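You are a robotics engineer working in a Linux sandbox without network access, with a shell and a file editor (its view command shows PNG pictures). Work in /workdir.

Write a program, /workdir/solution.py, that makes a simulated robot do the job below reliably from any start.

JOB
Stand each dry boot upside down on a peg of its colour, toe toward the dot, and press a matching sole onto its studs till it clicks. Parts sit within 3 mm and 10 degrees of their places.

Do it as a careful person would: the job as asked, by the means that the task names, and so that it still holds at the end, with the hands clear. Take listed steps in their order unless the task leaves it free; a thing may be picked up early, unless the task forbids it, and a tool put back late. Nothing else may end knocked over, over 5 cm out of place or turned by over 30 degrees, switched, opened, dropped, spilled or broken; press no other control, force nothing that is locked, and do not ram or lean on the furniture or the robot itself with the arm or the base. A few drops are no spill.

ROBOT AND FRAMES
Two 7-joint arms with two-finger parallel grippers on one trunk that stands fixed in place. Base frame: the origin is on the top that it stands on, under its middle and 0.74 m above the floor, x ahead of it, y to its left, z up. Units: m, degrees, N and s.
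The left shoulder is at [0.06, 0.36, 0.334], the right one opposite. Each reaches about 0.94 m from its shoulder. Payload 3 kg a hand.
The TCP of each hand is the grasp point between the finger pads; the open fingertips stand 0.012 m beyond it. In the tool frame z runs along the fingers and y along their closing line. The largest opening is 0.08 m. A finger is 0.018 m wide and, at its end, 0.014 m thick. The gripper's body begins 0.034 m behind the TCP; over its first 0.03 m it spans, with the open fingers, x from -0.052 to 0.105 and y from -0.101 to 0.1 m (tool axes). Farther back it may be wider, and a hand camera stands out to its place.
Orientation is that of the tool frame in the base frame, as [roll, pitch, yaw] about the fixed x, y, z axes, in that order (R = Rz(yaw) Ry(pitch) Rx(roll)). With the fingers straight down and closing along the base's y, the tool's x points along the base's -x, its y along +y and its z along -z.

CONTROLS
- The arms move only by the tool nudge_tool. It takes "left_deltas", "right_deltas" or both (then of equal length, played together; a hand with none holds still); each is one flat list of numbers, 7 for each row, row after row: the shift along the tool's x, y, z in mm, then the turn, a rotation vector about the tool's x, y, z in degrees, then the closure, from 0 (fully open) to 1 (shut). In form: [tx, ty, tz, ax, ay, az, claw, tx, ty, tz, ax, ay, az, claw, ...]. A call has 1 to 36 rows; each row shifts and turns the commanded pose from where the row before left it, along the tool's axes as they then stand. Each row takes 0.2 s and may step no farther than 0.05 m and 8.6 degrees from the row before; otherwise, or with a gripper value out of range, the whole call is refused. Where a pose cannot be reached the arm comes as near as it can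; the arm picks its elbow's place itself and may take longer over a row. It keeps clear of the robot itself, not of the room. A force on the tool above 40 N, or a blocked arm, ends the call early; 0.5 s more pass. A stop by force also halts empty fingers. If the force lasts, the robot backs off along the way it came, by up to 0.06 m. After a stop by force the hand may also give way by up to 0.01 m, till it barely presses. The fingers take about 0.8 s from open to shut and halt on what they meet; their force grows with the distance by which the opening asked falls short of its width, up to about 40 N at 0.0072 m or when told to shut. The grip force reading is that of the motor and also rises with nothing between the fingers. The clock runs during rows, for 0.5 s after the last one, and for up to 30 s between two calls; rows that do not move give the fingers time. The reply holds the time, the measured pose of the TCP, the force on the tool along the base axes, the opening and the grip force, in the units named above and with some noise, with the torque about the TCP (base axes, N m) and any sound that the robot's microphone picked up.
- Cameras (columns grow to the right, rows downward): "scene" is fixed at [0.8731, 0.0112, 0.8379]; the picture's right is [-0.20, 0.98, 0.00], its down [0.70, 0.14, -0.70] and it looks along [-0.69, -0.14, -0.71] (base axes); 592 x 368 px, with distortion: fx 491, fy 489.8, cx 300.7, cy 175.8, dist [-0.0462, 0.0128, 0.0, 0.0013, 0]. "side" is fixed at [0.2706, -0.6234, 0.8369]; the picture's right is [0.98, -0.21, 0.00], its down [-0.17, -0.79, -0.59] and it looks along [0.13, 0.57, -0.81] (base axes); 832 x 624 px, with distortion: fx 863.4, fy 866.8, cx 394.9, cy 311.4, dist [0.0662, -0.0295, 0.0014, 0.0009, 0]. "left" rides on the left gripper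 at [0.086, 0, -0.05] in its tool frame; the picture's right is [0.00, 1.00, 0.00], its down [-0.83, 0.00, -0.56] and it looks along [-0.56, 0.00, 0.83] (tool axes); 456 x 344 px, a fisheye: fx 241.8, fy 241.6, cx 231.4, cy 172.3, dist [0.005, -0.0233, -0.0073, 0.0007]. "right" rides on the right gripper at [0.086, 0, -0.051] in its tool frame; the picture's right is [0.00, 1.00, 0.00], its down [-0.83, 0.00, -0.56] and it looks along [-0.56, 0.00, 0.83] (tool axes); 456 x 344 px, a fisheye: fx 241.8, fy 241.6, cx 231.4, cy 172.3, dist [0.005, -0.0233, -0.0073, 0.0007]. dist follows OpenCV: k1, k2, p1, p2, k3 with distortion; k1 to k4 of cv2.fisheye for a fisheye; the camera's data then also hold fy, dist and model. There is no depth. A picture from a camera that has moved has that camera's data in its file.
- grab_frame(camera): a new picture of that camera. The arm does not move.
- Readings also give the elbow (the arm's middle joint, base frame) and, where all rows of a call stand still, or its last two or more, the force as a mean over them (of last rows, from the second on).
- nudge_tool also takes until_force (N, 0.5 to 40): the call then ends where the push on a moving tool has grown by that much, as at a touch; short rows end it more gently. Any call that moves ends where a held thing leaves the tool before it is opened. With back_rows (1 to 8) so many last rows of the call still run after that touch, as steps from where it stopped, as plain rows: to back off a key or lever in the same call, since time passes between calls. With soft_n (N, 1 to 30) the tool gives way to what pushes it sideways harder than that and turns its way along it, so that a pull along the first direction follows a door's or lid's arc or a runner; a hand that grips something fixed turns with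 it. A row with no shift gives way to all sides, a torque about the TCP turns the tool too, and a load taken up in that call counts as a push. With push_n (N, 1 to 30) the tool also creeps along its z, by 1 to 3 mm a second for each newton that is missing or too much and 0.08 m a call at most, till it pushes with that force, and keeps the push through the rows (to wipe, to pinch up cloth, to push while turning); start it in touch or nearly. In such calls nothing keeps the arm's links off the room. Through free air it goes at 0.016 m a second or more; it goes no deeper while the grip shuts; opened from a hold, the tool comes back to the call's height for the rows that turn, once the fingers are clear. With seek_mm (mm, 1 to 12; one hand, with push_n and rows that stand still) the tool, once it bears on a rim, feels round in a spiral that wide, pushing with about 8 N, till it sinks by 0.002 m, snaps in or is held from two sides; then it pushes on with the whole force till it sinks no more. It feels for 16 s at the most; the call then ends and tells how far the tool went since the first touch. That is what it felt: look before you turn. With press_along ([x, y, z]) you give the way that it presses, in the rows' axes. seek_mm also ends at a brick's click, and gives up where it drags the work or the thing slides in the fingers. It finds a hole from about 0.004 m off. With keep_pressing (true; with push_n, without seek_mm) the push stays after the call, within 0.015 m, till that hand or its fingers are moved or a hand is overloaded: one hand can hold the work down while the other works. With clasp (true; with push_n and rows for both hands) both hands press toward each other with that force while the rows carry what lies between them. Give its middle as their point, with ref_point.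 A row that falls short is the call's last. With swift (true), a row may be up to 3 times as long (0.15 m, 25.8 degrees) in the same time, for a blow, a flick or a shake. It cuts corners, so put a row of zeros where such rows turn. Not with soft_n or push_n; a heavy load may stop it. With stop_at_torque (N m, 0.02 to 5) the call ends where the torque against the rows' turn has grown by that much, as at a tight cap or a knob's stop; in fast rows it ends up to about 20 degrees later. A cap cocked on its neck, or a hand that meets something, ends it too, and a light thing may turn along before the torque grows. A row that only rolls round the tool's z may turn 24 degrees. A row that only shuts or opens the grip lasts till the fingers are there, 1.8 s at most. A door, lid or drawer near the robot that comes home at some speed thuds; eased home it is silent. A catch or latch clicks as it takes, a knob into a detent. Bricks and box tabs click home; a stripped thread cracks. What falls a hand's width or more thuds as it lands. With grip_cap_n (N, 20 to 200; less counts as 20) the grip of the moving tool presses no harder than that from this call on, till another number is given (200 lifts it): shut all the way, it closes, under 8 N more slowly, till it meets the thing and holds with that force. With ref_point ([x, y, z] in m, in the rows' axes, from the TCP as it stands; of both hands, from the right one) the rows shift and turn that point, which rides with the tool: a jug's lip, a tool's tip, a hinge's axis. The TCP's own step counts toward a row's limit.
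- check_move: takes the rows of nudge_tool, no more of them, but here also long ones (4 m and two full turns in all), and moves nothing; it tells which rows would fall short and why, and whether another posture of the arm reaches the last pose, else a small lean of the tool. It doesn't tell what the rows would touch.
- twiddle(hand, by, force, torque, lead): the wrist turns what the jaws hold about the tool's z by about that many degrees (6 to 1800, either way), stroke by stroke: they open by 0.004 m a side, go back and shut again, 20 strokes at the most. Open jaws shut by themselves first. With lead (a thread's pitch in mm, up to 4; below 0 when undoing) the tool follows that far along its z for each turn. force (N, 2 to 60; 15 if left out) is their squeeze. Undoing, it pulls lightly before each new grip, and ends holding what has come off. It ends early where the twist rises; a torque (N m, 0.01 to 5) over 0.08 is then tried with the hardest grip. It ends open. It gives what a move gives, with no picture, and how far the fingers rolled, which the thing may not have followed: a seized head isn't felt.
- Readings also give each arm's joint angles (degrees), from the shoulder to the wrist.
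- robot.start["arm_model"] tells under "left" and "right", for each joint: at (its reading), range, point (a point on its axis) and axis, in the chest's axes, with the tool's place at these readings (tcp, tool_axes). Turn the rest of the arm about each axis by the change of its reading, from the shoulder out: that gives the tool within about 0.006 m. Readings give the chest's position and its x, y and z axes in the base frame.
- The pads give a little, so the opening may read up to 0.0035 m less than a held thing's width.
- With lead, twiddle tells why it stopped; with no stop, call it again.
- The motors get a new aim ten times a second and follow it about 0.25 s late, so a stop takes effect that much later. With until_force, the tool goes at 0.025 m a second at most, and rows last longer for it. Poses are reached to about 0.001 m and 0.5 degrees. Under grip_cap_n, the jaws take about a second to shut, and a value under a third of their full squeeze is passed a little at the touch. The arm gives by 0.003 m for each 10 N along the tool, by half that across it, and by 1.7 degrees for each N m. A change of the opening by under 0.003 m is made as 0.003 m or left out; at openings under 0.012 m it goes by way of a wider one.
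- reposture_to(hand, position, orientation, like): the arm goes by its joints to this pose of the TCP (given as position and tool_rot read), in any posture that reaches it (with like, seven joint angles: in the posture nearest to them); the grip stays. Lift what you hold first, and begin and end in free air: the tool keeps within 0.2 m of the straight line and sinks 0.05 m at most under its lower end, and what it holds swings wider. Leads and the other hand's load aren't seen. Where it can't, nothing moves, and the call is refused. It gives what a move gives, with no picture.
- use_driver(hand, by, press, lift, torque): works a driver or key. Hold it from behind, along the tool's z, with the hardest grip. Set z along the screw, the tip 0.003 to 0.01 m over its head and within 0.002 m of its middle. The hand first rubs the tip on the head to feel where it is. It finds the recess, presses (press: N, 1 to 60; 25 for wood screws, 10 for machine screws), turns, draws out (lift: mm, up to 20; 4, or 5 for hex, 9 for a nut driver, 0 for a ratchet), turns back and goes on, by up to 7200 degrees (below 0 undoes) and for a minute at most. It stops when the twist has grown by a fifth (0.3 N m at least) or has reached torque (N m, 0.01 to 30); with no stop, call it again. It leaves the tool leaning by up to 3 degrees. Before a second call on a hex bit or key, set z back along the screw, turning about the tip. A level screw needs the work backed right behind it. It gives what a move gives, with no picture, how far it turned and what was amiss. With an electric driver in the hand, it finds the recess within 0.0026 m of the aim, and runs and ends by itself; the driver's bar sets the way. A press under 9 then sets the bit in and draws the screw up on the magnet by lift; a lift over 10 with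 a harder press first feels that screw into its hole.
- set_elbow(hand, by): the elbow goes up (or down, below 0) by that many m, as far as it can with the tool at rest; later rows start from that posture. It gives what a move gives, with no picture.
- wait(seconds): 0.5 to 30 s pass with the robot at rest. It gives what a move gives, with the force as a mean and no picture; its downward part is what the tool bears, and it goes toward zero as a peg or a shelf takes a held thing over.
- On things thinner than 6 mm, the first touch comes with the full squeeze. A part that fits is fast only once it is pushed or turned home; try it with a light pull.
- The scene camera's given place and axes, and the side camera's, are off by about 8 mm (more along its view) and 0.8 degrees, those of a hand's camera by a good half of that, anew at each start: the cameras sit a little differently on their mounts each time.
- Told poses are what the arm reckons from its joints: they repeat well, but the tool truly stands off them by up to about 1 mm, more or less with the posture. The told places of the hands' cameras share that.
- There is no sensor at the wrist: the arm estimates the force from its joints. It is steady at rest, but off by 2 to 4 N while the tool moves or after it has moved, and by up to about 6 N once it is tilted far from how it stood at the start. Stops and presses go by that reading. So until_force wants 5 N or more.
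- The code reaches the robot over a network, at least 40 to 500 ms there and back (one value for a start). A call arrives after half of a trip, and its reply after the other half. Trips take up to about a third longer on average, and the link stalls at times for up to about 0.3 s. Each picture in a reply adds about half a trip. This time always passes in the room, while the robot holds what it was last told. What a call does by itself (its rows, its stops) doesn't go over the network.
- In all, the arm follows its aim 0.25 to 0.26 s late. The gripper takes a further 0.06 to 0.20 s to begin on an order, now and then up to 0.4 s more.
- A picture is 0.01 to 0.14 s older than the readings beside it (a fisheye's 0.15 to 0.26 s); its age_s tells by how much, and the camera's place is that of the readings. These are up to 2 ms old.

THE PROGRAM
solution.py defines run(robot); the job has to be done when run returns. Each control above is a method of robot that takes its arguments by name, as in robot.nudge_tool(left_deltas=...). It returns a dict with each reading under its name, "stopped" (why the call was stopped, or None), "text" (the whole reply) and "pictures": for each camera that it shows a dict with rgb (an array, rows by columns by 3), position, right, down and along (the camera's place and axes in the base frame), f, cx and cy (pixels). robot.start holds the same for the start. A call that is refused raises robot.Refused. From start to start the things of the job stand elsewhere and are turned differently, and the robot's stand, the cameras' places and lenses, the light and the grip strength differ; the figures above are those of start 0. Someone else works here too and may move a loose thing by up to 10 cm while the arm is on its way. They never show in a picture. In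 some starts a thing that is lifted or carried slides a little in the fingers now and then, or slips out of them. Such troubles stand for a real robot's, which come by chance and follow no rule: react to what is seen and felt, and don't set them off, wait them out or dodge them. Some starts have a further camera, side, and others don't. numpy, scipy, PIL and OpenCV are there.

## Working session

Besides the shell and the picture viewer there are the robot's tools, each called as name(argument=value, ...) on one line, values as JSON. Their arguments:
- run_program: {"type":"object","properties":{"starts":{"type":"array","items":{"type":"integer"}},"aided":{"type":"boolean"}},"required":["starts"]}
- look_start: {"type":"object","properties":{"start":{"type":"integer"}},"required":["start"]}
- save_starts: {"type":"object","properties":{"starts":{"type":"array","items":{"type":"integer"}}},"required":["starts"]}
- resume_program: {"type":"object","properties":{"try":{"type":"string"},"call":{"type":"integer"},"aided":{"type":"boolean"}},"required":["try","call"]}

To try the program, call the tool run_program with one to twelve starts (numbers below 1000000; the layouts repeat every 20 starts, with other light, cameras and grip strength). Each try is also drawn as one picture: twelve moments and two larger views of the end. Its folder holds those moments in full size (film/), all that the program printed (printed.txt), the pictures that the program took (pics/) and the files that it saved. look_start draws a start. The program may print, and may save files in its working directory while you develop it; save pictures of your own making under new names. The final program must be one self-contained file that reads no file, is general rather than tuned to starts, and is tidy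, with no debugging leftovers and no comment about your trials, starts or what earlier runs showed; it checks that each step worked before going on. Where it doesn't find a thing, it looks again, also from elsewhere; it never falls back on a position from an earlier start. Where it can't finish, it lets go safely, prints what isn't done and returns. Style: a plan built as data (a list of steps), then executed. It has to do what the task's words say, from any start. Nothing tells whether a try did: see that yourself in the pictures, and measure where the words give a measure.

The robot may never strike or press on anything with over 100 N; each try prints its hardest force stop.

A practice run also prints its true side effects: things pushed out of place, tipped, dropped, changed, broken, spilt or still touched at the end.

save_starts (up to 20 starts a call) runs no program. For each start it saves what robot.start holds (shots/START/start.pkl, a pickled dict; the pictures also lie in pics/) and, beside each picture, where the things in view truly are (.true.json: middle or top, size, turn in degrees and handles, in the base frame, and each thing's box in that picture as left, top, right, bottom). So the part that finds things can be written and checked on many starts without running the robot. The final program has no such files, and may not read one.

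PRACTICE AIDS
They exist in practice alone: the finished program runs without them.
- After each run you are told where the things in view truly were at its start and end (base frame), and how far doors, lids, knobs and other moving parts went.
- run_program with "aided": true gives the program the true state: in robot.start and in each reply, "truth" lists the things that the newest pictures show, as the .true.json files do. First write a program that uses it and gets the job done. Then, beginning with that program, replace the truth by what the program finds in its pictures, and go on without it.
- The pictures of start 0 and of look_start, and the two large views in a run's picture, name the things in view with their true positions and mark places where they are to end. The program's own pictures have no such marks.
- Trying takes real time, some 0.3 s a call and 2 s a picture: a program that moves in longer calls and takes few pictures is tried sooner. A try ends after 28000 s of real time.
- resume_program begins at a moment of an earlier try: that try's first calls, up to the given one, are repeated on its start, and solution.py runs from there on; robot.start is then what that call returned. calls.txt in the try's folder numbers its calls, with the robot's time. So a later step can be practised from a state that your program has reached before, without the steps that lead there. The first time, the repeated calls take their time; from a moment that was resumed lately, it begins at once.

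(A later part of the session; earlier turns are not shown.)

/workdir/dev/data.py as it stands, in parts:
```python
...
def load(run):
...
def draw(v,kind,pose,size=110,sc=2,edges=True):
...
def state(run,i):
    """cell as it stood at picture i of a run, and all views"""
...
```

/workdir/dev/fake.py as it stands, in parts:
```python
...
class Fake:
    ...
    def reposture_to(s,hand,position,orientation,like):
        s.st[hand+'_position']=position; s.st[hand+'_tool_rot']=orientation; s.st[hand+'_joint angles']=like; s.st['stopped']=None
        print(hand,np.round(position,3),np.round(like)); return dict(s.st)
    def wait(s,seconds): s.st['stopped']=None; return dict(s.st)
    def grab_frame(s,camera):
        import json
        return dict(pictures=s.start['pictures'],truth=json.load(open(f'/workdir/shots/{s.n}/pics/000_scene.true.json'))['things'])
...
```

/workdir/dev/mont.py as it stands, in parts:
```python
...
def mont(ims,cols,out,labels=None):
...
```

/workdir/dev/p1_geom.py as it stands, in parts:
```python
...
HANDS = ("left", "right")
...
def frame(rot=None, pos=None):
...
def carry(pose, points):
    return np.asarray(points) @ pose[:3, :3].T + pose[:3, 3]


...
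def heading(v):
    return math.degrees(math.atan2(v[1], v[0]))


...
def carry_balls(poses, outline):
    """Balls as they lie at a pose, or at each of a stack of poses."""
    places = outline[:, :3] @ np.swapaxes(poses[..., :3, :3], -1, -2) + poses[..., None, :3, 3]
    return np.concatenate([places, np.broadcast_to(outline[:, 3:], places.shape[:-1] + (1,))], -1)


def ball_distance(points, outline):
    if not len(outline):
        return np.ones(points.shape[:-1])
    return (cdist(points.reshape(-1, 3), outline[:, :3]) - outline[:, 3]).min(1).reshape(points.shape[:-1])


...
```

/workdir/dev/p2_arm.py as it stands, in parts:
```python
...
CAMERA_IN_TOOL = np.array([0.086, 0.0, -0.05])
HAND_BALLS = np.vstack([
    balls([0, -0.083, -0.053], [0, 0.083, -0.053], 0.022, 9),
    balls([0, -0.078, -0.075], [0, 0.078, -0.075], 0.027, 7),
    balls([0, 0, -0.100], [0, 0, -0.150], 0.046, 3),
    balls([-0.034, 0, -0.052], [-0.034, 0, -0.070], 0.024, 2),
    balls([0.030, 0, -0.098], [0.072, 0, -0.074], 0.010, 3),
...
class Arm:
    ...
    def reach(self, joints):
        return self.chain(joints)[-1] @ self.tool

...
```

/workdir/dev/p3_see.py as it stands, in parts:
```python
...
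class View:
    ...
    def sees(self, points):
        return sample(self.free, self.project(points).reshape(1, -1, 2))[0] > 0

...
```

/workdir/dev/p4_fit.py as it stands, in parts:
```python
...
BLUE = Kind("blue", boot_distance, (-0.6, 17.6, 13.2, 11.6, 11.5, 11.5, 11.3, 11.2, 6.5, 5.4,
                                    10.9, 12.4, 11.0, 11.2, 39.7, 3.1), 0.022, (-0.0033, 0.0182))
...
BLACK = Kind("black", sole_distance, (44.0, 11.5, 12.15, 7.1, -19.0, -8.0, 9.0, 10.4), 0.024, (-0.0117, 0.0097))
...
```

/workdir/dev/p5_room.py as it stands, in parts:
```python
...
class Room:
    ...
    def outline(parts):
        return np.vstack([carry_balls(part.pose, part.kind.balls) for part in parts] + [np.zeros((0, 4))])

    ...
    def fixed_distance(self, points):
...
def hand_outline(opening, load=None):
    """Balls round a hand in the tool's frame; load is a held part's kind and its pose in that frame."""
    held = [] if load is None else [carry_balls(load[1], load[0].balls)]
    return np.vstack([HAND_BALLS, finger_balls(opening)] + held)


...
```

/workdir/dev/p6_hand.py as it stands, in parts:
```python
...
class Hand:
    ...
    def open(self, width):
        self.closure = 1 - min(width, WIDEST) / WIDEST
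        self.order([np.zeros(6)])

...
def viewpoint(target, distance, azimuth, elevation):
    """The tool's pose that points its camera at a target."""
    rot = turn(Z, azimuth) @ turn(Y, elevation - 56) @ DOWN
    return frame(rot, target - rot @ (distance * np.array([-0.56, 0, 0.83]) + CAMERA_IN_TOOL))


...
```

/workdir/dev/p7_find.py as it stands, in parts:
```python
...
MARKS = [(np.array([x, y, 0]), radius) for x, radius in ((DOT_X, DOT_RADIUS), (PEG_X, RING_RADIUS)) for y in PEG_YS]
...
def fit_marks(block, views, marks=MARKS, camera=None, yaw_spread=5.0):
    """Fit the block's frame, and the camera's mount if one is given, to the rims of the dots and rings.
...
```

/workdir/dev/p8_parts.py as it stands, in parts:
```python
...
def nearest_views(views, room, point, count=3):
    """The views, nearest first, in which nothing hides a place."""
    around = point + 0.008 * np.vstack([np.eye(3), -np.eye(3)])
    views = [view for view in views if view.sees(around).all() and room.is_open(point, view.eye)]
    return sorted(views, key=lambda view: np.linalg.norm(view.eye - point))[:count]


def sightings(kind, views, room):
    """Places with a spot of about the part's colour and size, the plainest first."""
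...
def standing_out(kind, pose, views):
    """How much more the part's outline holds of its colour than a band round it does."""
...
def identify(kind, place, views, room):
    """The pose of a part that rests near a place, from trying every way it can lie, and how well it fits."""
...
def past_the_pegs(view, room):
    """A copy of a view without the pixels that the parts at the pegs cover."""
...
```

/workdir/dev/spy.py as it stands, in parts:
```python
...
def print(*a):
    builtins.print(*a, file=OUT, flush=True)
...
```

```bash
cd /workdir; sed -n '/^  5[0-9][0-9] /p' runs/018_start19/trace.txt | head -12; grep -n -B12 -A8 "the pink boot is not where" runs/018_start19/trace.txt | cut -c1-170;  grep -n -B12 -A12 "the blue boot is not where" runs/018_start16/trace.txt | cut -c1-170
cat > dev/t8.py <<'E'
exec(open('/workdir/dev/data.py').read())
cell,V=state('018_start19',78); room=cell.room
for p in room.parts: print(p.kind.name,p.peg,round(p.quality,2),p.middle)
cell,V=state('018_start19',21); room=cell.room
print()
for p in room.parts: print(p.kind.name,p.peg,round(p.quality,2),p.middle)
cell,V=state('018_start19',80); room=cell.room
print()
for p in room.parts: print(p.kind.name,p.peg,round(p.quality,2),p.middle)
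views=V[77:79]
print(sightings(BLUE,views,room))
ims=[]
for place in sightings(BLUE,views,room)[:3]:
    seen=nearest_views(views,room,place)
    if not seen: continue
    pose,q=identify(BLUE,place,seen,room); print(place,carry(pose,BLUE.middle),q)
    ims+=[draw(v,BLUE,pose,140,2) for v in seen]
mont(ims,'/workdir/pics/v.png',4)
E
cat dev/mont.py; python3 dev/t8.py
```

```text
  507 73 hold left blue boot 0.76 [ 1.  -0.   0.2 -0.5 -1.2 -0.3]
  518 75 hold left blue boot 0.76 [ 1.  -0.1  0.4 -0.3 -0.9 -0.2]
  518 75 marks [1.  0.8] [-0.397  0.238  0.811]
  528 75 boot down [0.091 0.158 0.811] [-1.2, -0.3, 0.0]
  536 77 in place blue boot 0.56 [ 1.3 -0.   0.2 -0.3 -2.2  1.1]
  543 79 plan blue boot 0.5 [0.31  0.211 0.014] [ 0.362 -0.912 -0.191] None
  543 79 bring out None None
  554 81 plan blue boot 0.5 [0.31  0.211 0.014] [ 0.362 -0.912 -0.191] None
  554 81 bring out None None
  564 83 plan blue boot 0.5 [0.31  0.211 0.014] [ 0.362 -0.912 -0.191] None
  564 83 bring out None None
  574 85 plan blue boot 0.5 [0.31  0.211 0.014] [ 0.362 -0.912 -0.191] None
84-  708 101 plan brown sole 0.82 [0.127 0.044 0.004] [0. 0. 1.] None
85-  708 101 bring out ('right', 242, 14, 0.02) None
86-  718 102 pick 1 0.91 0.83 [-0.2 -0.6  0.3  0.  -0.  -1.1]
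87-  718 102 turned 0.54
88-  725 103 hold right brown sole 0.92 [-0.   0.1  0.  -0.3 -1.3  0.2]
89-  725 103 SLID 0.93 [-0.   0.1  0.1 -0.6 -1.5  0.4]
90-  745 105 plan brown sole 0.84 [ 0.33  -0.055  0.013] [0. 0. 1.] ('right', 266, 0, (False, 3))
91-  755 107 pick 2 0.89 0.88 [ 0.15  0.11 -0.03  0.    0.   -0.02]
92-  755 107 turned 0.62
93-  767 108 hold right brown sole 0.96 [ 0.1  -0.1   0.29  0.13 -0.3   0.17]
94-  774 110 hold right brown sole 0.91 [ 0.07 -0.11  0.39  0.08 -0.81  0.16]
95-  774 110 in place pink boot 0.64 [ 2.4  1.5  0.9  3.7 -5.  15.4]
96:press a sole onto pink boot 2: the pink boot is not where it was
97-  830 121 block again [1.   1.   1.   0.98 0.58 0.76 0.37 0.43] [226.5  50.4  34.1]
98-  830 121 in place pink boot 0.65 [ 1.7  1.5 -0.5  3.  -5.3 14.2]
99-  830 121 in place blue boot 0.7 [ 1.8  0.1 -0.1  0.6 -3.8  0.6]
100-  862 123 plan pink boot 0.67 [0.219 0.115 0.068] [-0.091 -0.046 -0.995] None
101-  862 123 bring out ('right', 248, 16, 0.018) None
102-  876 125 pick 2 0.6 0.91 [-0.29  0.17 -0.35 -0.08 -0.73 -0.65]
103-  876 125 turned 0
104-  887 126 hold right pink boot 0.85 [ 0.6  -0.04 -0.13  0.15  0.29  0.1 ]
83-  844 98 studs [-3. -0.] [15.  -0.1]
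84-  855 98 touch [0.299 0.449 0.722] [-0.7, 0.0, 7.8]
85-  857 98 push 19 True [ 0.699 -0.051 -0.378] [1.2, -3.7, 13.0]
86-  867 100 in place brown sole 0.72 [-0.3  2.9  1.  -3.1  1.9  0.3]
87-  881 102 plan black sole 0.8 [0.1   0.234 0.004] [0. 0. 1.] None
88-  881 102 bring out None ('right', 227, array([-0. , -0.1,  0. ]))
89-  928 104 plan black sole 0.93 [0.099 0.137 0.004] [0. 0. 1.] ('right', 233, 0, (False, 1))
90-  939 105 pick 1 0.96 0.77 [ 0.4  -0.18 -0.1  -0.    0.   -0.07]
91-  939 105 turned 0.56
92-  950 106 hold right black sole 0.97 [ 0.42  0.    0.21  0.12 -0.29  0.08]
93-  961 108 hold right black sole 0.97 [ 0.34  0.    0.2   0.06 -0.23 -0.01]
94-  961 108 in place blue boot 0.57 [ 1.1 -4.6 -0.3 -1.6 -3.5  2.2]
95:press a sole onto blue boot 1: the blue boot is not where it was
96-  1027 119 block again [1.   1.   1.   1.   0.58 0.45 0.37 0.46] [226.3  54.1  33.5]
97-  1027 119 in place blue boot 0.73 [ 1.9 -0.5 -0.2 -0.6 -3.9  0.8]
98-  1027 119 in place blue boot 0.69 [ 1.3 -0.7 -0.2 -0.8 -2.9  1.2]
99-  1059 121 plan black sole 0.94 [0.415 0.02  0.004] [0. 0. 1.] ('left', 262, 0, (False, 0))
100-  1073 123 pick 2 0.87 0.75 [-0.48  0.71 -0.04  0.    0.01  0.54]
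101-  1073 123 turned 0.56
102-  1083 124 hold left black sole 0.96 [ 0.25  0.05  0.19  0.22 -0.19 -0.04]
103-  1094 126 hold left black sole 0.79 [ 1.6  0.   1.7 -0.1  0.1 -0.3]
104-  1094 126 SLID 0.76 [ 2.   0.1  1.4  1.   0.1 -0.8]
105-  1094 126 in place blue boot 0.53 [ 1.5 -0.4 -0.4 -1.9 -3.   1. ]
106-  1094 126 studs [-3.6 -0.1] [17.8  0. ]
107-  1105 126 touch [-0.6 -0.5  3.1] [-1.6, 0.4, 6.8]
import sys,pickle,cv2,numpy as np
def mont(ims,cols,out,labels=None):
    h=max(i.shape[0] for i in ims); w=max(i.shape[1] for i in ims)
    rows=(len(ims)+cols-1)//cols
    M=np.zeros((rows*h,cols*w,3),np.uint8)
    for k,i in enumerate(ims):
        i=np.ascontiguousarray(i[:,:,::-1])
        cv2.putText(i,str(labels[k]) if labels else str(k),(3,14),0,0.45,(0,255,255),1)
        M[k//cols*h:k//cols*h+i.shape[0],k%cols*w:k%cols*w+i.shape[1]]=i
    cv2.imwrite(out,M)
if __name__=='__main__':
    L=pickle.load(open(sys.argv[1],'rb'))
    idx=eval(sys.argv[2]); cols=int(sys.argv[3]); sc=float(sys.argv[4]) if len(sys.argv)>4 else 1
    crop=eval(sys.argv[5]) if len(sys.argv)>5 else None
    ims=[L[i]['rgb'] for i in idx]
    if crop: ims=[i[crop[1]:crop[3],crop[0]:crop[2]] for i in ims]
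    ims=[cv2.resize(i,None,fx=sc,fy=sc,interpolation=cv2.INTER_CUBIC) for i in ims]
    mont(ims,cols,'/workdir/pics/v.png',[f"{i} {L[i]['tag']}" for i in idx])
blue boot None 0.51 [0.3121 0.1891 0.0207]
black sole None 0.78 [0.3363 0.3399 0.0042]
brown sole None 0.94 [0.1273 0.0092 0.0042]
brown sole None 0.75 [0.4177 0.0105 0.0042]
brown sole None 0.47 [ 0.1037 -0.5324  0.0105]
pink boot 2 0.81 [0.2177 0.0722 0.0683]
blue boot None 0.4 [0.3196 0.202  0.0142]
blue boot None 0.5 [0.31   0.2114 0.014 ]
black sole None 0.56 [0.123  0.1044 0.0062]
pink boot 3 0.83 [0.2173 0.1162 0.0689]
blue boot 0 0.71 [ 0.2191 -0.016   0.0735]

blue boot None 0.51 [0.3121 0.1891 0.0207]
blue boot None 0.57 [ 0.2201 -0.1582  0.0219]
pink boot None 0.56 [ 0.3181 -0.0897  0.0196]
pink boot None 0.62 [0.2252 0.2526 0.0195]
black sole None 0.8 [0.1307 0.1042 0.0042]
black sole None 0.78 [0.3363 0.3399 0.0042]
brown sole None 0.94 [0.1273 0.0092 0.0042]
brown sole None 0.75 [0.4177 0.0105 0.0042]
brown sole None 0.47 [ 0.1037 -0.5324  0.0105]

black sole None 0.78 [0.3363 0.3399 0.0042]
brown sole None 0.94 [0.1273 0.0092 0.0042]
brown sole None 0.75 [0.4177 0.0105 0.0042]
brown sole None 0.47 [ 0.1037 -0.5324  0.0105]
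pink boot 2 0.81 [0.2177 0.0722 0.0683]
blue boot None 0.5 [0.31   0.2114 0.014 ]
black sole None 0.56 [0.123  0.1044 0.0062]
pink boot 3 0.83 [0.2173 0.1162 0.0689]
blue boot 0 0.71 [ 0.2191 -0.016   0.0735]
blue boot None 0.79 [0.3121 0.1892 0.0212]
black sole None 0.36 [0.2337 0.1483 0.0233]
[array([0.308, 0.188, 0.017]), array([0.238 , 0.004 , 0.0421]), array([0.198 , 0.008 , 0.0421])]
[0.308 0.188 0.017] [0.3121 0.1892 0.0209] 0.7907579174234719Traceback (most recent call last):
  File "/workdir/dev/t8.py", line 18, in <module>
    mont(ims,'/workdir/pics/v.png',4)
    ~~~~^^^^^^^^^^^^^^^^^^^^^^^^^^^^^
  File "/workdir/dev/mont.py", line 4, in mont
    rows=(len(ims)+cols-1)//cols
          ~~~~~~~~^~~~~
TypeError: unsupported operand type(s) for +: 'int' and 'str'
```

```bash
cd /workdir; cat > dev/t9.py <<'E'
exec(open('/workdir/dev/data.py').read())
run=sys.argv[1]; a,b=int(sys.argv[2]),int(sys.argv[3])
D=pickle.load(open(f'/workdir/runs/{run}/log.pkl','rb'))
n=0
for name,kw,r in D['calls']:
    if r is None: continue
    n+=1
    if a<=n<=b and name!='grab_frame':
        h=kw.get('hand') or ('left' if 'left_deltas' in kw else 'right' if 'right_deltas' in kw else sys.argv[4])
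        print(n,r['t'],name,h,{k:(np.round(v,2) if k=='press_along' else v) for k,v in kw.items() if k in('push_n','until_force','press_along','seek_mm')},len(kw.get(h+'_deltas',[]))//7,r[h+'_position'],r[h+'_tool_rot'],r[h+'_contact_force'],r[h+'_moment'],r[h+'_opening'],r[h+'_joint angles'],(r['stopped'] or '')[:40])
E
python3 dev/t9.py 018_start16 350 360 right; grep -n "bring out None" runs/018_start16/trace.txt; awk '$1>=775 && $1<=830' runs/018_start16/trace.txt;  grep -n "push_n" runs/018_start16/calls.txt | head -20
```

```text
350 607.3 wait right {} 0 [0.1478, 0.0677, 0.0725] [179.9, -21.9, -90.2] [0.4, 3.5, 1.3] [-0.03, 0.07, 0.06] 0.0331 [75.4, 19.9, 3.9, 133.5, -6.8, 48.5, -4.9] 
352 623.1 nudge_tool right {} 1 [0.1478, 0.0677, 0.0724] [179.9, -21.9, -90.2] [0.4, 3.6, 1.2] [-0.04, 0.05, 0.06] 0.0 [75.4, 19.9, 3.9, 133.5, -6.8, 48.5, -4.9] 
353 626.4 reposture_to right {} 0 [0.1343, 0.0312, 0.1404] [-177.2, -7.6, 159.7] [-0.9, 2.3, 0.0] [-0.07, -0.08, -0.01] 0.0 [62.9, -2.6, 15.5, 155.0, 17.3, 30.3, 83.3] 
354 628.0 reposture_to right {} 0 [0.1342, 0.0308, 0.0598] [-177.4, -7.4, 160.0] [0.5, 1.3, 0.5] [-0.1, 0.2, -0.05] 0.0 [34.4, 16.7, 38.1, 154.3, -10.7, 15.1, 101.7] 
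355 630.4 nudge_tool right {'until_force': 12} 7 [0.1274, 0.0316, 0.0278] [-177.0, -7.5, 159.6] [0.7, 0.9, 0.7] [0.05, 0.04, -0.09] 0.0 [47.4, 21.7, 26.0, 152.8, -9.4, 10.3, 101.5] 
356 632.8 nudge_tool right {'push_n': 7, 'press_along': array([-0.13,  0.05,  0.99])} 8 [0.1279, 0.0316, 0.0251] [-177.2, -7.4, 159.7] [0.0, -1.4, 7.1] [0.18, -0.08, -0.08] 0.0 [48.3, 22.2, 25.0, 152.7, -9.9, 9.7, 101.8] 
357 634.7 nudge_tool right {'push_n': 7, 'press_along': array([-0.13,  0.05,  0.99])} 10 [0.128, 0.0475, 0.0249] [-177.1, -7.4, 159.6] [-0.6, 2.1, 0.5] [-0.19, -0.03, 0.06] 0.0 [49.6, 23.4, 24.5, 149.9, -9.8, 11.3, 102.4] stopped in row 6 (right hand): the force
358 636.9 nudge_tool right {} 7 [0.128, 0.0477, 0.0646] [-177.1, -7.4, 159.6] [-1.0, 2.4, -1.4] [-0.1, -0.16, 0.06] 0.0 [42.8, 16.0, 32.9, 151.7, -3.2, 17.1, 98.1] 
359 639.5 reposture_to right {} 0 [0.1278, 0.0479, 0.1443] [-176.9, -7.4, 159.5] [-0.2, 1.1, 0.3] [0.1, 0.02, -0.01] 0.0 [36.3, -1.3, 43.3, 152.1, 16.7, 31.8, 85.5] 
360 641.5 reposture_to right {} 0 [0.4364, -0.1549, 0.2436] [-179.7, -2.7, 161.0] [-0.4, 0.9, 0.0] [0.0, 0.13, 0.02] 0.0 [7.3, -13.0, 20.9, 145.9, 8.4, 48.6, 40.9] 
56:  607 76 bring out None ('right', 277, array([0.  , 0.04, 0.  ]))
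76:  775 92 bring out None ('right', 284, array([0.  , 0.04, 0.  ]))
88:  881 102 bring out None ('right', 227, array([-0. , -0.1,  0. ]))
  775 92 plan brown sole 0.93 [0.147 0.049 0.004] [0. 0. 1.] None
  775 92 bring out None ('right', 284, array([0.  , 0.04, 0.  ]))
  816 94 plan brown sole 0.9 [0.148 0.081 0.004] [0. 0. 1.] ('right', 254, 0, (False, 3))
  825 95 pick 1 0.94 0.89 [ 1.1  0.1  0.5 -0.  -0.  -0.1]
  825 95 turned 0.6
```

```bash
cd /workdir; cat > dev/t10.py <<'E'
exec(open('/workdir/dev/data.py').read())
cell,V=state('018_start16',76); room=cell.room; h=cell.hands[1]
q=np.array([49.6, 23.4, 24.5, 149.9, -9.8, 11.3, 102.4]); P=frame(Rotation.from_euler('xyz',[-177.1, -7.4, 159.6],degrees=True).as_matrix(),[0.128, 0.0475, 0.0249])
B=carry_balls(P,hand_outline(0)); parts=room.outline(room.parts)
d=room.fixed_distance(B[:,:3])-B[:,3]; e=ball_distance(B[:,:3],room.outline([p for p in room.parts if p.peg is not None]))-B[:,3]
for i in np.argsort(d[:len(HAND_BALLS)])[:4]: print('fixed',i,B[i],d[i])
for i in np.argsort(e)[:4]: print('parts',i,B[i],e[i])
L=h.arm.outline(q); print((room.fixed_distance(L[:,:3])-L[:,3]).round(3)); print((ball_distance(L[:,:3],parts)-L[:,3]).round(3))
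print(room.block[:3,3],room.mat[:3,3])
for i in range(70,112):
    v=V[i]
    dots=carry(room.block,[m[0] for m in MARKS[:4]])
    if v.sees(dots).sum()>=2 and np.linalg.norm(v.eye-room.block[:3,3])<0.3:
        b,sh=fit_marks(room.block,[v],MARKS[:4]); print(i,v.d['t'],v.cam if hasattr(v,'cam') else v.d['cam'],sh.round(1),(b[:3,3]-room.block[:3,3])*1000,round(heading(b[:3,0])-heading(room.block[:3,0]),1))
for i in (74,75,76,77,78,79,90,91,92,93,94,103,107,108):
    print(i,[(t['name'],t.get('centre'),t.get('yaw')) for t in V[i].d['truth'] if 'block' in t['name'] or 'board' in t['name'] or 'brown' in t['name']])
E
python3 dev/t10.py; ls runs/018_start16/film
```

```text
fixed 9 [ 0.1117 -0.0255  0.1031  0.027 ] 0.00877873031119367
fixed 0 [ 0.1069 -0.0302  0.0816  0.022 ] 0.009741730523170504
fixed 1 [ 0.114  -0.0108  0.0805  0.022 ] 0.016174814362646693
fixed 10 [ 0.1206 -0.0011  0.1018  0.027 ] 0.017579940585221502
parts 20 [0.1693 0.0359 0.0898 0.024 ] 0.011279935057728042
parts 19 [0.1668 0.0359 0.072  0.024 ] 0.0128107518447124
parts 15 [0.165  0.1209 0.0953 0.027 ] 0.0181676072247996
parts 8 [0.1637 0.1255 0.0732 0.022 ] 0.021086431136574157
[0.103 0.142 0.182 0.21  0.253 0.273 0.275 0.293 0.243 0.194 0.203 0.183 0.163 0.128 0.09  0.052 0.095 0.065 0.025 0.088 0.13 ]
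[0.286 0.304 0.332 0.394 0.429 0.456 0.486 0.467 0.473 0.484 0.388 0.334 0.28  0.29  0.245 0.208 0.1   0.125 0.155 0.085 0.133]
[0.2267 0.0507 0.0338] [0.2745 0.05   0.009 ]
70 558.4 left [0.6 1.  0.7 1. ] [-0.0123 -0.0762  0.0337] 0.1
71 561.3 left [0.5 1.  0.5 1. ] [-0.0574  0.0762 -0.0152] 0.0
72 585.6 left [0.6 0.  0.5 1. ] [-0.1705  3.2774 -0.0337] -0.2
73 588.7 left [0.7 0.  0.7 1. ] [-0.3161  2.9216 -0.0031] -0.2
74 600.7 right [0.  0.  0.9 0. ] [1.4563 2.4531 0.0074] 0.1
75 607.3 right [0.  0.2 1.  0. ] [0.8436 1.9561 0.1822] -0.1
79 667.2 left [0.1 0.5 0.6 1. ] [-1.0986  2.3276 -0.5754] 0.1
80 679.6 left [0.4 0.6 0.9 1. ] [-0.9691  2.4495 -0.4518] -0.0
81 695.3 left [1. 1. 0. 0.] [ 0.2336  3.2245 -0.1801] -0.4
82 707.3 right [1. 1. 0. 0.] [0.9052 3.6056 0.6656] -0.5
83 715.9 right [1.  1.  0.9 0. ] [0.1051 3.4512 0.7752] -0.6
85 729.9 right [0.9 1.  0.  0. ] [0.0633 4.3861 0.3292] -0.2
86 735.3 right [0.7 0.6 0.  1. ] [-0.1303  3.6578  0.2237] -0.7
87 738.2 right [1.  0.4 0.1 0.8] [-0.1635  2.969   0.4245] -0.8
88 761.2 right [1.  0.5 0.  0.8] [-0.0933  3.2045  0.2219] -0.8
89 764.3 right [1.  0.6 0.  0.9] [0.2324 3.7153 0.4294] -0.7
91 775.0 right [0.  0.4 1.  0. ] [0.4458 2.4251 0.1274] -0.7
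92 810.8 right [0.5 0.  0.  0.8] [-0.0105  2.6109  0.5315] -0.8
93 815.5 right [0.  0.  1.  0.1] [-0.1095  2.7243 -0.0102] -1.1
95 834.8 right [0.8 0.  0.  0.5] [-0.1438  2.8328  0.4228] -1.2
96 840.6 right [0.  0.9 0.9 0. ] [-0.2217  3.5278  0.0567] -0.6
97 843.6 right [0.  1.  0.5 0.1] [-0.3205  2.9298 -0.0902] -0.5
98 863.8 right [0.  1.  0.5 0. ] [-0.0104  2.8817 -0.0969] -0.5
99 866.7 right [0.  1.  0.8 0. ] [-0.5816  3.7303 -0.018 ] -0.6
102 921.6 right [0.5 0.5 0.2 0. ] [-0.3416  2.5796 -0.2444] -1.6
104 938.9 right [0.  0.4 0.3 0. ] [-2.3254  0.6963  0.248 ] 1.8
105 950.0 right [0.  0.6 0.2 0.4] [-1.2434  1.9397 -0.1453] -1.2
106 957.5 right [0.6 0.  1.  0.6] [0.1035 3.8028 0.4894] -0.6
107 960.6 right [0.4 0.  0.8 0.8] [0.1427 3.4369 0.6354] -0.9
109 978.1 left [1. 1. 1. 1.] [-0.4014  3.1451 -0.445 ] -0.1
74 [('small brown sole', [0.39, 0.169, 0.01], -138.0), ('small brown sole', [0.148, 0.038, 0.006], 102.0), ('peg block', [0.227, 0.053, 0.04], 90.0), ('small work board', [0.275, 0.05, 0.005], 90.0), ('grey work board', [0.05, 0.05, -0.328], 90.0)]
75 [('small brown sole', [0.39, 0.169, 0.01], -138.0), ('small brown sole', [0.148, 0.038, 0.006], 102.0), ('peg block', [0.227, 0.053, 0.04], 90.0), ('small work board', [0.275, 0.05, 0.005], 90.0), ('grey work board', [0.05, 0.05, -0.328], 90.0)]
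76 [('small brown sole', [0.39, 0.169, 0.01], -138.0), ('small brown sole', [0.148, 0.049, 0.006], 102.0), ('small work board', [0.275, 0.05, 0.005], 90.0), ('peg block', [0.227, 0.053, 0.04], 90.0)]
77 [('small brown sole', [0.39, 0.169, 0.01], -138.0), ('small brown sole', [0.148, 0.049, 0.006], 102.0), ('small work board', [0.275, 0.05, 0.005], 90.0), ('peg block', [0.227, 0.053, 0.04], 90.0)]
78 [('small brown sole', [0.39, 0.169, 0.01], -138.0), ('small brown sole', [0.148, 0.049, 0.006], 102.0), ('small work board', [0.275, 0.05, 0.005], 90.0), ('peg block', [0.227, 0.053, 0.04], 90.0)]
79 [('small brown sole', [0.39, 0.169, 0.01], -138.0), ('small brown sole', [0.148, 0.049, 0.006], 102.0), ('small work board', [0.275, 0.05, 0.005], 90.0), ('peg block', [0.227, 0.053, 0.04], 90.0)]
90 [('small brown sole', [0.223, 0.075, 0.086], 90.0), ('small brown sole', [0.148, 0.049, 0.006], 102.0), ('peg block', [0.227, 0.053, 0.04], 90.0), ('small work board', [0.275, 0.05, 0.005], 90.0), ('grey work board', [0.05, 0.05, -0.328], 90.0)]
91 [('small brown sole', [0.223, 0.075, 0.086], 90.0), ('small brown sole', [0.148, 0.049, 0.006], 102.0), ('peg block', [0.227, 0.053, 0.04], 90.0), ('small work board', [0.275, 0.05, 0.005], 90.0), ('grey work board', [0.05, 0.05, -0.328], 90.0)]
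92 [('small brown sole', [0.223, 0.075, 0.086], 90.0), ('small brown sole', [0.149, 0.081, 0.006], 101.0), ('peg block', [0.227, 0.053, 0.04], 90.0), ('small work board', [0.275, 0.05, 0.005], 90.0), ('grey work board', [0.05, 0.05, -0.328], 90.0)]
93 [('small brown sole', [0.223, 0.075, 0.086], 90.0), ('small brown sole', [0.149, 0.081, 0.006], 101.0), ('peg block', [0.227, 0.053, 0.04], 90.0), ('small work board', [0.275, 0.05, 0.005], 90.0), ('grey work board', [0.05, 0.05, -0.328], 90.0)]
94 [('small brown sole', [0.223, 0.075, 0.086], 90.0), ('small brown sole', [0.149, 0.081, 0.006], 101.0), ('peg block', [0.227, 0.053, 0.04], 90.0), ('small work board', [0.275, 0.05, 0.005], 90.0), ('grey work board', [0.05, 0.05, -0.328], 90.0)]
103 [('small brown sole', [0.223, 0.075, 0.086], 90.0), ('small brown sole', [0.222, 0.119, 0.087], 90.0), ('peg block', [0.227, 0.054, 0.04], 90.0), ('small work board', [0.275, 0.05, 0.005], 90.0), ('grey work board', [0.05, 0.05, -0.328], 90.0)]
107 [('small brown sole', [0.223, 0.075, 0.086], 90.0), ('small brown sole', [0.222, 0.119, 0.087], 90.0), ('peg block', [0.227, 0.054, 0.04], 90.0), ('small work board', [0.275, 0.05, 0.005], 90.0)]
108 [('small brown sole', [0.223, 0.075, 0.086], 90.0), ('small brown sole', [0.222, 0.119, 0.087], 90.0), ('small work board', [0.275, 0.05, 0.005], 90.0), ('peg block', [0.227, 0.054, 0.04], 90.0)]
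00_0s.png
01_37s.png
02_78s.png
03_149s.png
04_212s.png
05_297s.png
06_416s.png
07_580s.png
08_774s.png
09_955s.png
10_1122s.png
11_1258s.png
```

```bash
cd /workdir; sed -n '355,360p' runs/018_start16/calls.txt | cut -c1-200; awk '$1>=555 && $1<=600' runs/018_start16/trace.txt; python3 dev/t9.py 018_start16 326 338 left; ls dev/*.py | tr '\n' ' '; cat dev/x3.py 2>/dev/null | head -40
```

```text
355 630.4 s nudge_tool
356 632.8 s nudge_tool
357 634.7 s nudge_tool
358 636.9 s nudge_tool
359 639.5 s reposture_to
360 641.5 s reposture_to
  561 72 hold left blue boot 0.73 [ 0.91 -0.09  0.26 -0.6  -0.67 -0.14]
  561 72 marks [1.  0.8] [-0.655 -0.286 -0.202]
  571 72 boot down [-0.6  0.2 17.7] [-0.1, -0.3, 0.6]
  589 74 in place blue boot 0.57 [ 0.7 -3.9 -0.1 -0.3 -3.   1.4]
327 564.4 nudge_tool left {'until_force': 12} 3 [0.2227, 0.0283, 0.1166] [179.6, 0.3, 179.8] [0.3, -0.4, 0.2] [0.04, 0.16, 0.26] 0.0206 [55.3, -2.6, 8.8, 161.7, -0.2, 21.0, 64.1] 
328 565.5 nudge_tool left {'until_force': 12} 2 [0.2226, 0.0283, 0.1166] [179.6, 0.3, -179.7] [0.4, -0.5, -0.1] [-0.03, 0.2, 0.2] 0.0206 [55.3, -2.6, 8.8, 161.7, -0.2, 21.0, 64.6] 
329 566.8 nudge_tool left {'until_force': 12} 2 [0.2228, 0.0295, 0.1166] [-179.6, 0.2, 179.7] [0.0, -0.5, 0.0] [0.01, 0.15, 0.19] 0.0206 [55.5, -2.8, 8.6, 162.3, 1.4, 20.1, 62.5] 
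330 568.0 nudge_tool left {'until_force': 12} 2 [0.2226, 0.0285, 0.1161] [179.9, 0.3, 179.8] [0.1, -1.0, 0.2] [0.09, 0.14, 0.17] 0.0206 [55.4, -2.6, 8.8, 161.9, 0.4, 20.7, 63.5] 
331 569.2 nudge_tool left {'until_force': 12} 2 [0.2227, 0.0285, 0.1161] [179.9, 0.3, 179.8] [0.1, -1.1, 0.3] [0.09, 0.13, 0.17] 0.0206 [55.4, -2.6, 8.8, 161.9, 0.4, 20.7, 63.5] 
332 571.3 nudge_tool left {'until_force': 6} 16 [0.222, 0.0289, 0.1097] [179.6, 0.4, -179.9] [-0.1, -0.3, 0.6] [-0.05, 0.2, 0.22] 0.0206 [55.1, -1.2, 8.9, 161.8, -0.9, 19.6, 64.9] stopped in row 6 (left hand): the force 
333 579.7 nudge_tool left {'push_n': 8, 'seek_mm': 4} 8 [0.2224, 0.0324, 0.0917] [-179.6, 0.3, 178.9] [1.0, 0.0, -0.2] [-0.06, 0.21, 0.25] 0.0206 [54.0, 2.3, 9.3, 162.4, -1.8, 14.9, 63.8] stopped in row 8 (left hand): it sank an
334 580.9 nudge_tool left {} 2 [0.2227, 0.0323, 0.0925] [-179.7, 0.3, 178.9] [0.5, 0.0, -0.3] [-0.07, 0.14, 0.27] 0.0206 [53.9, 2.1, 9.3, 162.4, -1.6, 15.1, 63.7] 
335 582.1 nudge_tool left {} 1 [0.2227, 0.0323, 0.0925] [-179.7, 0.3, 178.9] [0.7, -0.1, -0.1] [-0.07, 0.16, 0.27] 0.0275 [53.9, 2.1, 9.3, 162.4, -1.6, 15.1, 63.7] 
336 584.3 nudge_tool left {} 7 [0.2223, 0.033, 0.1377] [-179.6, 0.3, 178.9] [-0.6, -1.2, 0.0] [0.02, -0.01, 0.14] 0.0275 [54.5, -7.7, 9.9, 162.9, 2.9, 24.3, 60.6] 
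337 585.6 wait left {} 0 [0.2222, 0.033, 0.1376] [-179.7, 0.3, 178.9] [-0.7, -1.2, 0.0] [0.01, -0.01, 0.14] 0.0275 [54.5, -7.7, 9.9, 162.9, 2.9, 24.3, 60.6] 
dev/a1.py dev/a2.py dev/a3.py dev/a4.py dev/a5.py dev/a6.py dev/a7.py dev/a8.py dev/b1.py dev/b2.py dev/b3.py dev/b4.py dev/b5.py dev/bench.py dev/c1.py dev/c2.py dev/c3.py dev/c4.py dev/c5.py dev/c6.py dev/data.py dev/devrun.py dev/e1.py dev/e2.py dev/e3.py dev/e4.py dev/e5.py dev/e6.py dev/e7.py dev/f1.py dev/f2.py dev/f3.py dev/fake.py dev/lib0.py dev/lib1.py dev/lib2.py dev/m5.py dev/mont.py dev/old_p3.py dev/old_p4.py dev/p10_job.py dev/p1_geom.py dev/p2_arm.py dev/p3_see.py dev/p4_fit.py dev/p5_room.py dev/p6_hand.py dev/p7_find.py dev/p8_parts.py dev/p9_grip.py dev/r1.py dev/r2.py dev/r3.py dev/r4.py dev/spy.py dev/sub.py dev/t1.py dev/t10.py dev/t2.py dev/t3.py dev/t4.py dev/t5.py dev/t6.py dev/t7.py dev/t8.py dev/t9.py dev/truth.py dev/vis0.py dev/x1.py dev/x1a.py dev/x2.py dev/x2a.py dev/x2b.py dev/x3.py dev/z1.py 
np.set_printoptions(precision=4, suppress=True, linewidth=200)
def TRACE(*a): pass
def run(robot):
    cell = Cell(robot); L, R = cell.hands; hand = L
    R.park(); hand.shut(200)
    def truth(near):
        hand.cell.ask('wait', seconds=0.5)
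        T = robot.grab_frame(camera='left')['truth']
        return min((t for t in T if 'sole' in t['name']), key=lambda t: np.linalg.norm(np.array(t['centre'][:2]) - near))
    T = [t for t in robot.start['truth'] if 'sole' in t['name']]
    t = max(T, key=lambda t: t['centre'][1]); print(t)
    F = finger_balls(0.0)
    for k, (x, tilt, lean, force, way) in enumerate([(0.008, 0, 0, 6, 90), (-0.013, 0, 0, 4, 270), (0.013, 24, 0, 6, 90), (-0.013, 24, 90, 6, 270), (0.013, 24, 135, 8, 60), (-0.013, 30, 270, 8, 240), (0.0, 12, 200, 5, 90), (0.014, 24, 45, 3, 270)]):
        pose = frame(turn(Z, t['yaw'] - 90), [*t['centre'][:2], 0])
        rot = turn(turn(Z, lean) @ X, tilt) @ DOWN
        pts = F[:, :3] @ rot.T; low = pts[pts[:, 2] < pts[:, 2].min() + 0.0005].mean(0) - 0.002 * Z
        c = carry(pose, [x, 0, 0.0104 if -0.019 < x < -0.008 else 0.0071])
        tool = frame(rot, c - low)
        up = shifted(tool, 0.12 * Z); q = hand.planner().postures(up, hand.joints)[0][0]
        hand.swing(q, up)
        hand.settle(shifted(tool, 0.003 * Z))
        f0 = hand.reading('contact_force')
        hand.order([np.zeros(6)] * 5, push_n=force, press_along=(rot.T @ -Z).tolist())
        d0 = hand.pose[:3, 3] - tool[:3, 3]; f1 = hand.reading('contact_force')
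        u = turn(Z, way) @ X
        hand.order([np.r_[rot.T @ u * 4, 0, 0, 0]] * 12, push_n=force, press_along=(rot.T @ -Z).tolist())
        d1 = hand.pose[:3, 3] - tool[:3, 3]; f2 = hand.reading('contact_force'); st = cell.readings['stopped']
        hand.move(shifted(hand.pose, 0.06 * Z), 0.01)
        n = truth(np.array(t['centre'][:2]) + 0.03 * u[:2])
        print(k, (x, tilt, lean, force, way), d0 * 1000, d1 * 1000, f0, f1, f2, st, '| sole', (np.array(n['centre']) - t['centre']) * 1000, n['yaw'] - t['yaw'], n['tilt'])
        t = n
```

```bash
cd /workdir/dev; cat > x4.py <<'E'
np.set_printoptions(precision=4, suppress=True, linewidth=200)
def TRACE(*a): pass
def run(robot):
    st = robot.start
    print(st['right_position'], st['right_tool_rot'])
    for cam in ('scene', 'side', 'right'):
        try: robot.grab_frame(camera=cam)
        except robot.Refused as e: print(e)
    for pos, az, el in (([0.10, 0.03, 0.10], -80, 30), ([0.10, 0.0, 0.16], -120, 25), ([0.09, 0.0, 0.09], -150, 20)):
        P = viewpoint(np.array(pos), 0.3, az, el)
        try:
            r = robot.reposture_to(hand='left', position=P[:3, 3].tolist(), orientation=Rotation.from_matrix(P[:3, :3]).as_euler('xyz', degrees=True).tolist())
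            print(r['stopped'], r['left_position'])
            robot.wait(seconds=0.5); robot.grab_frame(camera='left')
        except robot.Refused as e: print(e, P[:3, 3])
    rot = Rotation.from_euler('xyz', st['right_tool_rot'], degrees=True).as_matrix()
    for k in range(6):
        r = robot.nudge_tool(right_deltas=[*(rot.T @ [0, 1.5, 0]), 0, 0, 0, 1] + [0, 0, 0, 0, 0, 0, 1] * 3)
        print(r['right_position'], r['right_contact_force'], r['right_moment'], r['stopped'])
        if r['stopped']: break
E
cat p1_geom.py p2_arm.py p3_see.py p4_fit.py p5_room.py p6_hand.py x4.py > ../solution.py; python3 -c "
exec(open('/workdir/solution.py').read())
for pos, az, el in (([0.10, 0.03, 0.10], -80, 30), ([0.10, 0.0, 0.16], -120, 25), ([0.09, 0.0, 0.09], -150, 20)):
    P=viewpoint(np.array(pos), 0.3, az, el); print(P[:3,3],carry(P,CAMERA_IN_TOOL),P[:3,2])
"
```

```text
[0.0721 0.1885 0.2429] [0.0548 0.2862 0.2502] [ 0.0761 -0.4317 -0.8988]
[0.1864 0.1496 0.2883] [0.2361 0.2358 0.2869] [-0.2575 -0.446  -0.8572]
[0.2487 0.0917 0.2028] [0.3345 0.1411 0.1927] [-0.509  -0.2939 -0.809 ]
```

resume_program(try="018_start16", call=357, aided=true)

```text
start 16: the program ran to its end; ended at 657 s after 16 calls; force stops 0; side effects: sole is still touched; picture: runs/019_start16/film.png
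truly, at the start (base frame, m): dry blue boot middle [0.222, -0.154, 0.02], turned 17.0 degrees; dry blue boot middle [0.316, 0.188, 0.02], turned -120.0 degrees; dry pink boot middle [0.318, -0.086, 0.018], turned 66.0 degrees; dry pink boot middle [0.228, 0.253, 0.018], turned 107.0 degrees; large black sole middle [0.1, 0.235, 0.006], turned 124.0 degrees; large black sole middle [0.415, 0.021, 0.006], turned 110.0 degrees; small brown sole middle [0.39, 0.169, 0.01], turned -138.0 degrees; small brown sole middle [0.148, 0.038, 0.006], turned 102.0 degrees
truly, at the end (base frame, m): dry blue boot middle [0.223, 0.029, 0.072], turned 89.0 degrees; dry blue boot middle [0.223, -0.015, 0.072], turned 89.0 degrees; dry pink boot middle [0.222, 0.073, 0.068], turned 89.0 degrees; dry pink boot middle [0.222, 0.117, 0.068], turned 89.0 degrees; large black sole middle [0.1, 0.235, 0.006], turned 124.0 degrees; large black sole middle [0.415, 0.021, 0.006], turned 110.0 degrees; small brown sole middle [0.39, 0.169, 0.01], turned -138.0 degrees; small brown sole middle [0.148, 0.087, 0.006], turned 101.0 degrees; peg block middle [0.227, 0.051, 0.04], turned 90.0 degrees; small work board middle [0.275, 0.05, 0.005], turned 90.0 degrees; grey work board middle [0.05, 0.05, -0.328], turned 90.0 degrees
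[0.1277, 0.0725, 0.0249] [-177.4, -7.3, 159.8]
it found no way there; nothing moved [0.0721 0.1885 0.2429]
None [0.1864, 0.15, 0.2882]
None [0.2489, 0.0915, 0.2032]
[0.128, 0.074, 0.0249] [-0.8, -2.2, 10.0] [-0.03, -0.11, -0.11] None
[0.1273, 0.0753, 0.0251] [0.3, -2.0, 10.0] [-0.02, -0.12, -0.12] None
[0.1278, 0.0764, 0.0251] [-0.2, -2.5, 10.7] [0.0, -0.07, -0.05] None
[0.1276, 0.079, 0.0246] [-0.2, -1.7, 9.1] [-0.1, -0.07, -0.14] None
[0.1278, 0.0801, 0.0249] [-0.3, -3.1, 9.3] [0.05, 0.04, -0.11] None
[0.1274, 0.082, 0.0249] [-0.7, -0.8, 8.8] [0.0, -0.12, -0.03] None
```

```bash
cd /workdir; cat > dev/t11.py <<'E'
import pickle,sys,numpy as np
D=pickle.load(open(f'/workdir/runs/{sys.argv[1]}/log.pkl','rb')); L=D['log']; word=sys.argv[2]; y=float(sys.argv[3]); last=None
for i,d in enumerate(L):
    T=[(t['centre'],t['yaw'],t['tilt']) for t in d['truth'] if word in t['name'] and abs(t['centre'][1]-y)<0.02 and t['centre'][2]>0.035]
    if T and T!=last: print(i,d['t'],T)
    if T: last=T
E
python3 dev/t11.py 018_start19 "pink boot" 0.117;  awk '$1>=600 && $1<=780' runs/018_start19/trace.txt | grep -v -E "turned|studs"
```

```text
61 428.2 [([0.29, 0.116, 0.128], 89.0, 0)]
62 430.4 [([0.222, 0.116, 0.127], 89.0, 0)]
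63 444.5 [([0.222, 0.116, 0.068], 89.0, 2)]
90 646.9 [([0.222, 0.114, 0.067], 74.0, 5)]
125 887.2 [([0.222, 0.114, 0.128], 74.0, 5)]
131 934.5 [([0.29, 0.116, 0.128], 89.0, 1)]
132 936.7 [([0.222, 0.117, 0.128], 89.0, 1)]
133 951.5 [([0.222, 0.116, 0.068], 89.0, 3)]
142 1006.6 [([0.222, 0.117, 0.068], 90.0, 4)]
  614 90 plan brown sole 0.72 [0.127 0.009 0.004] [0. 0. 1.] None
  614 90 bring out None ('left', 262, array([0.  , 0.04, 0.  ]))
  651 92 plan brown sole 0.92 [0.417 0.011 0.004] [0. 0. 1.] ('right', 260, 0, (False, 2))
  665 94 pick 2 0.77 0.82 [ 0.31 -0.2   0.2  -0.    0.    0.61]
  676 95 hold right brown sole 0.94 [ 0.01 -0.08  0.07  0.2  -0.04  0.31]
  682 97 hold right brown sole 0.86 [ 0.25 -0.13  0.03  0.26 -0.54  0.02]
  682 97 in place pink boot 0.63 [ 0.57 -0.21  0.66 -0.04 -0.54  0.67]
  687 97 touch [0.416 0.706 0.598] [1.9, -1.0, 7.2]
  690 97 push 19 True [ 1.3  0.3 -1.1] [2.7, -1.4, 11.7]
  698 99 in place brown sole 0.69 [ 0.8  0.7  0.2 -2.3  2.   1. ]
  708 101 plan brown sole 0.82 [0.127 0.044 0.004] [0. 0. 1.] None
  708 101 bring out ('right', 242, 14, 0.02) None
  718 102 pick 1 0.91 0.83 [-0.2 -0.6  0.3  0.  -0.  -1.1]
  725 103 hold right brown sole 0.92 [-0.   0.1  0.  -0.3 -1.3  0.2]
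  725 103 SLID 0.93 [-0.   0.1  0.1 -0.6 -1.5  0.4]
  745 105 plan brown sole 0.84 [ 0.33  -0.055  0.013] [0. 0. 1.] ('right', 266, 0, (False, 3))
  755 107 pick 2 0.89 0.88 [ 0.15  0.11 -0.03  0.    0.   -0.02]
  767 108 hold right brown sole 0.96 [ 0.1  -0.1   0.29  0.13 -0.3   0.17]
  774 110 hold right brown sole 0.91 [ 0.07 -0.11  0.39  0.08 -0.81  0.16]
  774 110 in place pink boot 0.64 [ 2.4  1.5  0.9  3.7 -5.  15.4]
```

```bash
cd /workdir; cat > dev/t12.py <<'E'
exec(open('/workdir/dev/data.py').read())
run='018_start19'
cell,V=state(run,89); room=cell.room
for i in range(76,92): print(i,V[i].d['t'],V[i].d['cam'],[(t['yaw']) for t in V[i].d['truth'] if 'pink boot' in t['name'] and abs(t['centre'][1]-0.116)<0.02])
D=pickle.load(open(f'/workdir/runs/{run}/log.pkl','rb')); prev=None
boot=room.outline([p for p in room.parts if p.peg==3])
for name,kw,r in D['calls']:
    if r is None or name=='grab_frame': continue
    if prev and 590<r['t']<648 and name!='wait':
        h=kw.get('hand') or ('left' if 'left_deltas' in kw else 'right'); H=cell.hands[HANDS.index(h)]
        Q=np.linspace(prev[h+'_joint angles'],r[h+'_joint angles'],40); P=H.arm.reach(Q)
        B=carry_balls(P,hand_outline(r[h+'_opening'])); d=ball_distance(B[...,:3],boot)-B[...,3]
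        Lk=H.arm.outline(Q); e=ball_distance(Lk[...,:3],boot)-Lk[...,3]
        print(r['t'],name,h,r[h+'_position'],r[h+'_tool_rot'],np.round(r[h+'_joint angles']).astype(int),'hand',round(d.min(),4),np.unravel_index(d.argmin(),d.shape),'link',round(e.min(),3),np.unravel_index(e.argmin(),e.shape)[1],r[h+'_contact_force'])
    prev=r
E
python3 dev/t12.py | sed 's/np.int64//g'
```

```text
76 535.7 left [89.0]
77 539.7 left [89.0]
78 543.3 left [89.0]
79 550.3 left [89.0]
80 553.9 left [89.0]
81 560.2 left [89.0]
82 563.8 left [89.0]
83 570.2 left [89.0]
84 573.9 left [89.0]
85 580.4 left [89.0]
86 584.0 left [89.0]
87 596.7 right [89.0]
88 600.6 right [89.0]
89 613.6 left [89.0]
90 646.9 left [74.0]
91 651.0 left [74.0]
592.2 reposture_to right [0.4206, -0.163, 0.2537] [179.5, -1.5, -174.5] [ 16 -17  12 149   6  49  18] hand 0.3247 ((39), (8)) link 0.404 18 [3.4, 1.1, 0.3]
594.1 reposture_to right [0.1337, 0.0124, 0.1584] [-179.9, -3.9, -150.2] [ 55  -9  24 158  12  34  39] hand 0.1127 ((33), (32)) link 0.24 19 [3.2, 0.7, 0.8]
595.6 reposture_to right [0.1333, 0.0121, 0.0785] [-179.7, -4.0, -150.1] [ 27  11  46 157 -16  19  59] hand 0.0775 ((39), (19)) link 0.169 19 [3.6, 1.5, 2.0]
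599.5 reposture_to right [0.1274, 0.0383, 0.0726] [-179.9, -21.8, -89.9] [ 22  30  56 138 -36  54  18] hand 0.0432 ((39), (0)) link 0.137 19 [1.9, 1.1, -0.2]
603.7 reposture_to right [0.1873, 0.0381, 0.1927] [179.9, -22.0, -90.2] [ 18   3  57 136  -9  64  -9] hand 0.0436 ((0), (0)) link 0.137 19 [1.6, 1.8, -1.0]
606.0 reposture_to right [0.4469, -0.1947, 0.2641] [-172.6, -13.9, -147.6] [ -5 -11  31 138  -4  64  -6] hand 0.1184 ((0), (52)) link 0.237 19 [2.2, 0.8, 0.2]
608.3 reposture_to right [0.4409, -0.5187, 0.3596] [-180.0, 0.0, 160.0] [-26 -25   3 140   1  65  -4] hand 0.3389 ((0), (8)) link 0.414 18 [1.1, 2.6, 1.1]
610.5 reposture_to left [0.4261, 0.1711, 0.2368] [-179.4, -10.7, 159.6] [ 20 -10   6 143   3  57   4] hand 0.2273 ((39), (64)) link 0.271 0 [-0.1, -0.8, 0.2]
612.5 reposture_to left [0.1359, -0.0077, 0.1216] [179.7, -21.8, 120.0] [ 63   5  13 146   6  50  12] hand 0.0963 ((29), (44)) link 0.236 19 [-1.0, -1.5, 2.0]
629.9 nudge_tool left [0.137, -0.008, 0.1215] [-179.9, -22.1, 119.9] [ 63   5  13 146   6  50  11] hand 0.1064 ((0), (8)) link 0.235 19 [-0.4, -0.5, 0.5]
631.9 reposture_to left [0.1417, 0.0123, 0.0599] [172.8, -3.9, 150.2] [ 48  10  25 157 -19  22  61] hand 0.0381 ((39), (8)) link 0.156 16 [-0.9, -1.0, 0.5]
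633.9 nudge_tool left [0.1429, 0.0181, 0.0288] [173.2, -3.8, 150.1] [ 52  17  18 156 -28  17  68] hand 0.0168 ((39), (8)) link 0.122 16 [-2.2, -1.0, 1.4]
636.1 nudge_tool left [0.1429, 0.0177, 0.0251] [173.3, -3.8, 150.1] [ 53  18  17 156 -30  16  69] hand 0.0155 ((39), (8)) link 0.117 16 [-0.1, 0.6, 6.1]
638.7 nudge_tool left [0.1425, 0.0562, 0.0248] [173.5, -3.6, 150.0] [ 53  15  14 162 -33  12  70] hand 0.0005 ((33), (8)) link 0.112 16 [-2.2, -3.3, 6.8]
640.5 nudge_tool left [0.1428, 0.0578, 0.0628] [173.3, -4.3, 150.0] [ 45   5  28 165 -14  18  55] hand 0.0012 ((0), (8)) link 0.112 16 [-0.4, -0.7, 0.2]
642.3 nudge_tool left [0.1427, 0.0578, 0.0624] [173.3, -4.3, 150.5] [ 45   5  27 165 -14  18  56] hand 0.026 ((39), (8)) link 0.149 19 [-0.9, -0.5, -0.5]
643.9 reposture_to left [0.1427, 0.0578, 0.142] [173.3, -4.4, 150.5] [ 60 -15  17 166   5  36  42] hand 0.026 ((0), (8)) link 0.149 19 [-1.3, -0.9, -1.1]
645.8 reposture_to left [0.4243, 0.0145, 0.0779] [179.8, -4.2, -149.8] [ 44  20  -1 136  10  26  65] hand 0.0707 ((5), (32)) link 0.193 17 [-2.3, -0.6, 0.1]
```

```bash
cd /workdir; cat > dev/t13.py <<'E'
exec(open('/workdir/dev/data.py').read())
ims=[]
for run,i,place in (('018_start10',122,[0.128,-0.014,0.023]),('018_start15',114,[0.173,-0.091,0.022]),('018_start15',116,[0.171,-0.003,0.023])):
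    cell,V=state(run,i); room=cell.room
    views=[past_the_pegs(v,room) for v in V[i-2:i]]
    for p in sightings(BLACK,views,room)[:5]:
        if np.linalg.norm(p-place)<0.04:
            seen=nearest_views(views,room,p)
            if not seen: continue
            pose,q=identify(BLACK,p,seen,room); print(run,p,carry(pose,BLACK.middle),q,pose[2,:3],standing_out(BLACK,pose,seen))
            ims+=[draw(v,BLACK,pose,140,2) for v in seen]
mont(ims,4,'/workdir/pics/v.png')
E
python3 dev/t13.py
```

```text
018_start10 [ 0.13  -0.024  0.017] [ 0.1276 -0.0142  0.0223] 0.5442116702160862 [-0.1668 -0.9859  0.016 ] 0.42574823
018_start15 [ 0.18  -0.064  0.017] [ 0.1728 -0.0588  0.0223] 0.26323619488187183 [0.1349 0.9007 0.4129] 0.35567245
018_start15 [ 0.182 -0.1    0.017] [ 0.1729 -0.1069  0.0227] 0.28474779509759185 [0.0272 0.918  0.3956] 0.34829956
018_start15 [ 0.18  -0.04   0.017] [ 0.1796 -0.0347  0.0201] 0.23465062371549347 [ 0.149  -0.9887 -0.0143] 0.31391686
018_start15 [0.18  0.018 0.017] [0.1782 0.0176 0.0192] 0.2506366773824332 [0.0543 0.9984 0.0124] 0.3053784
```

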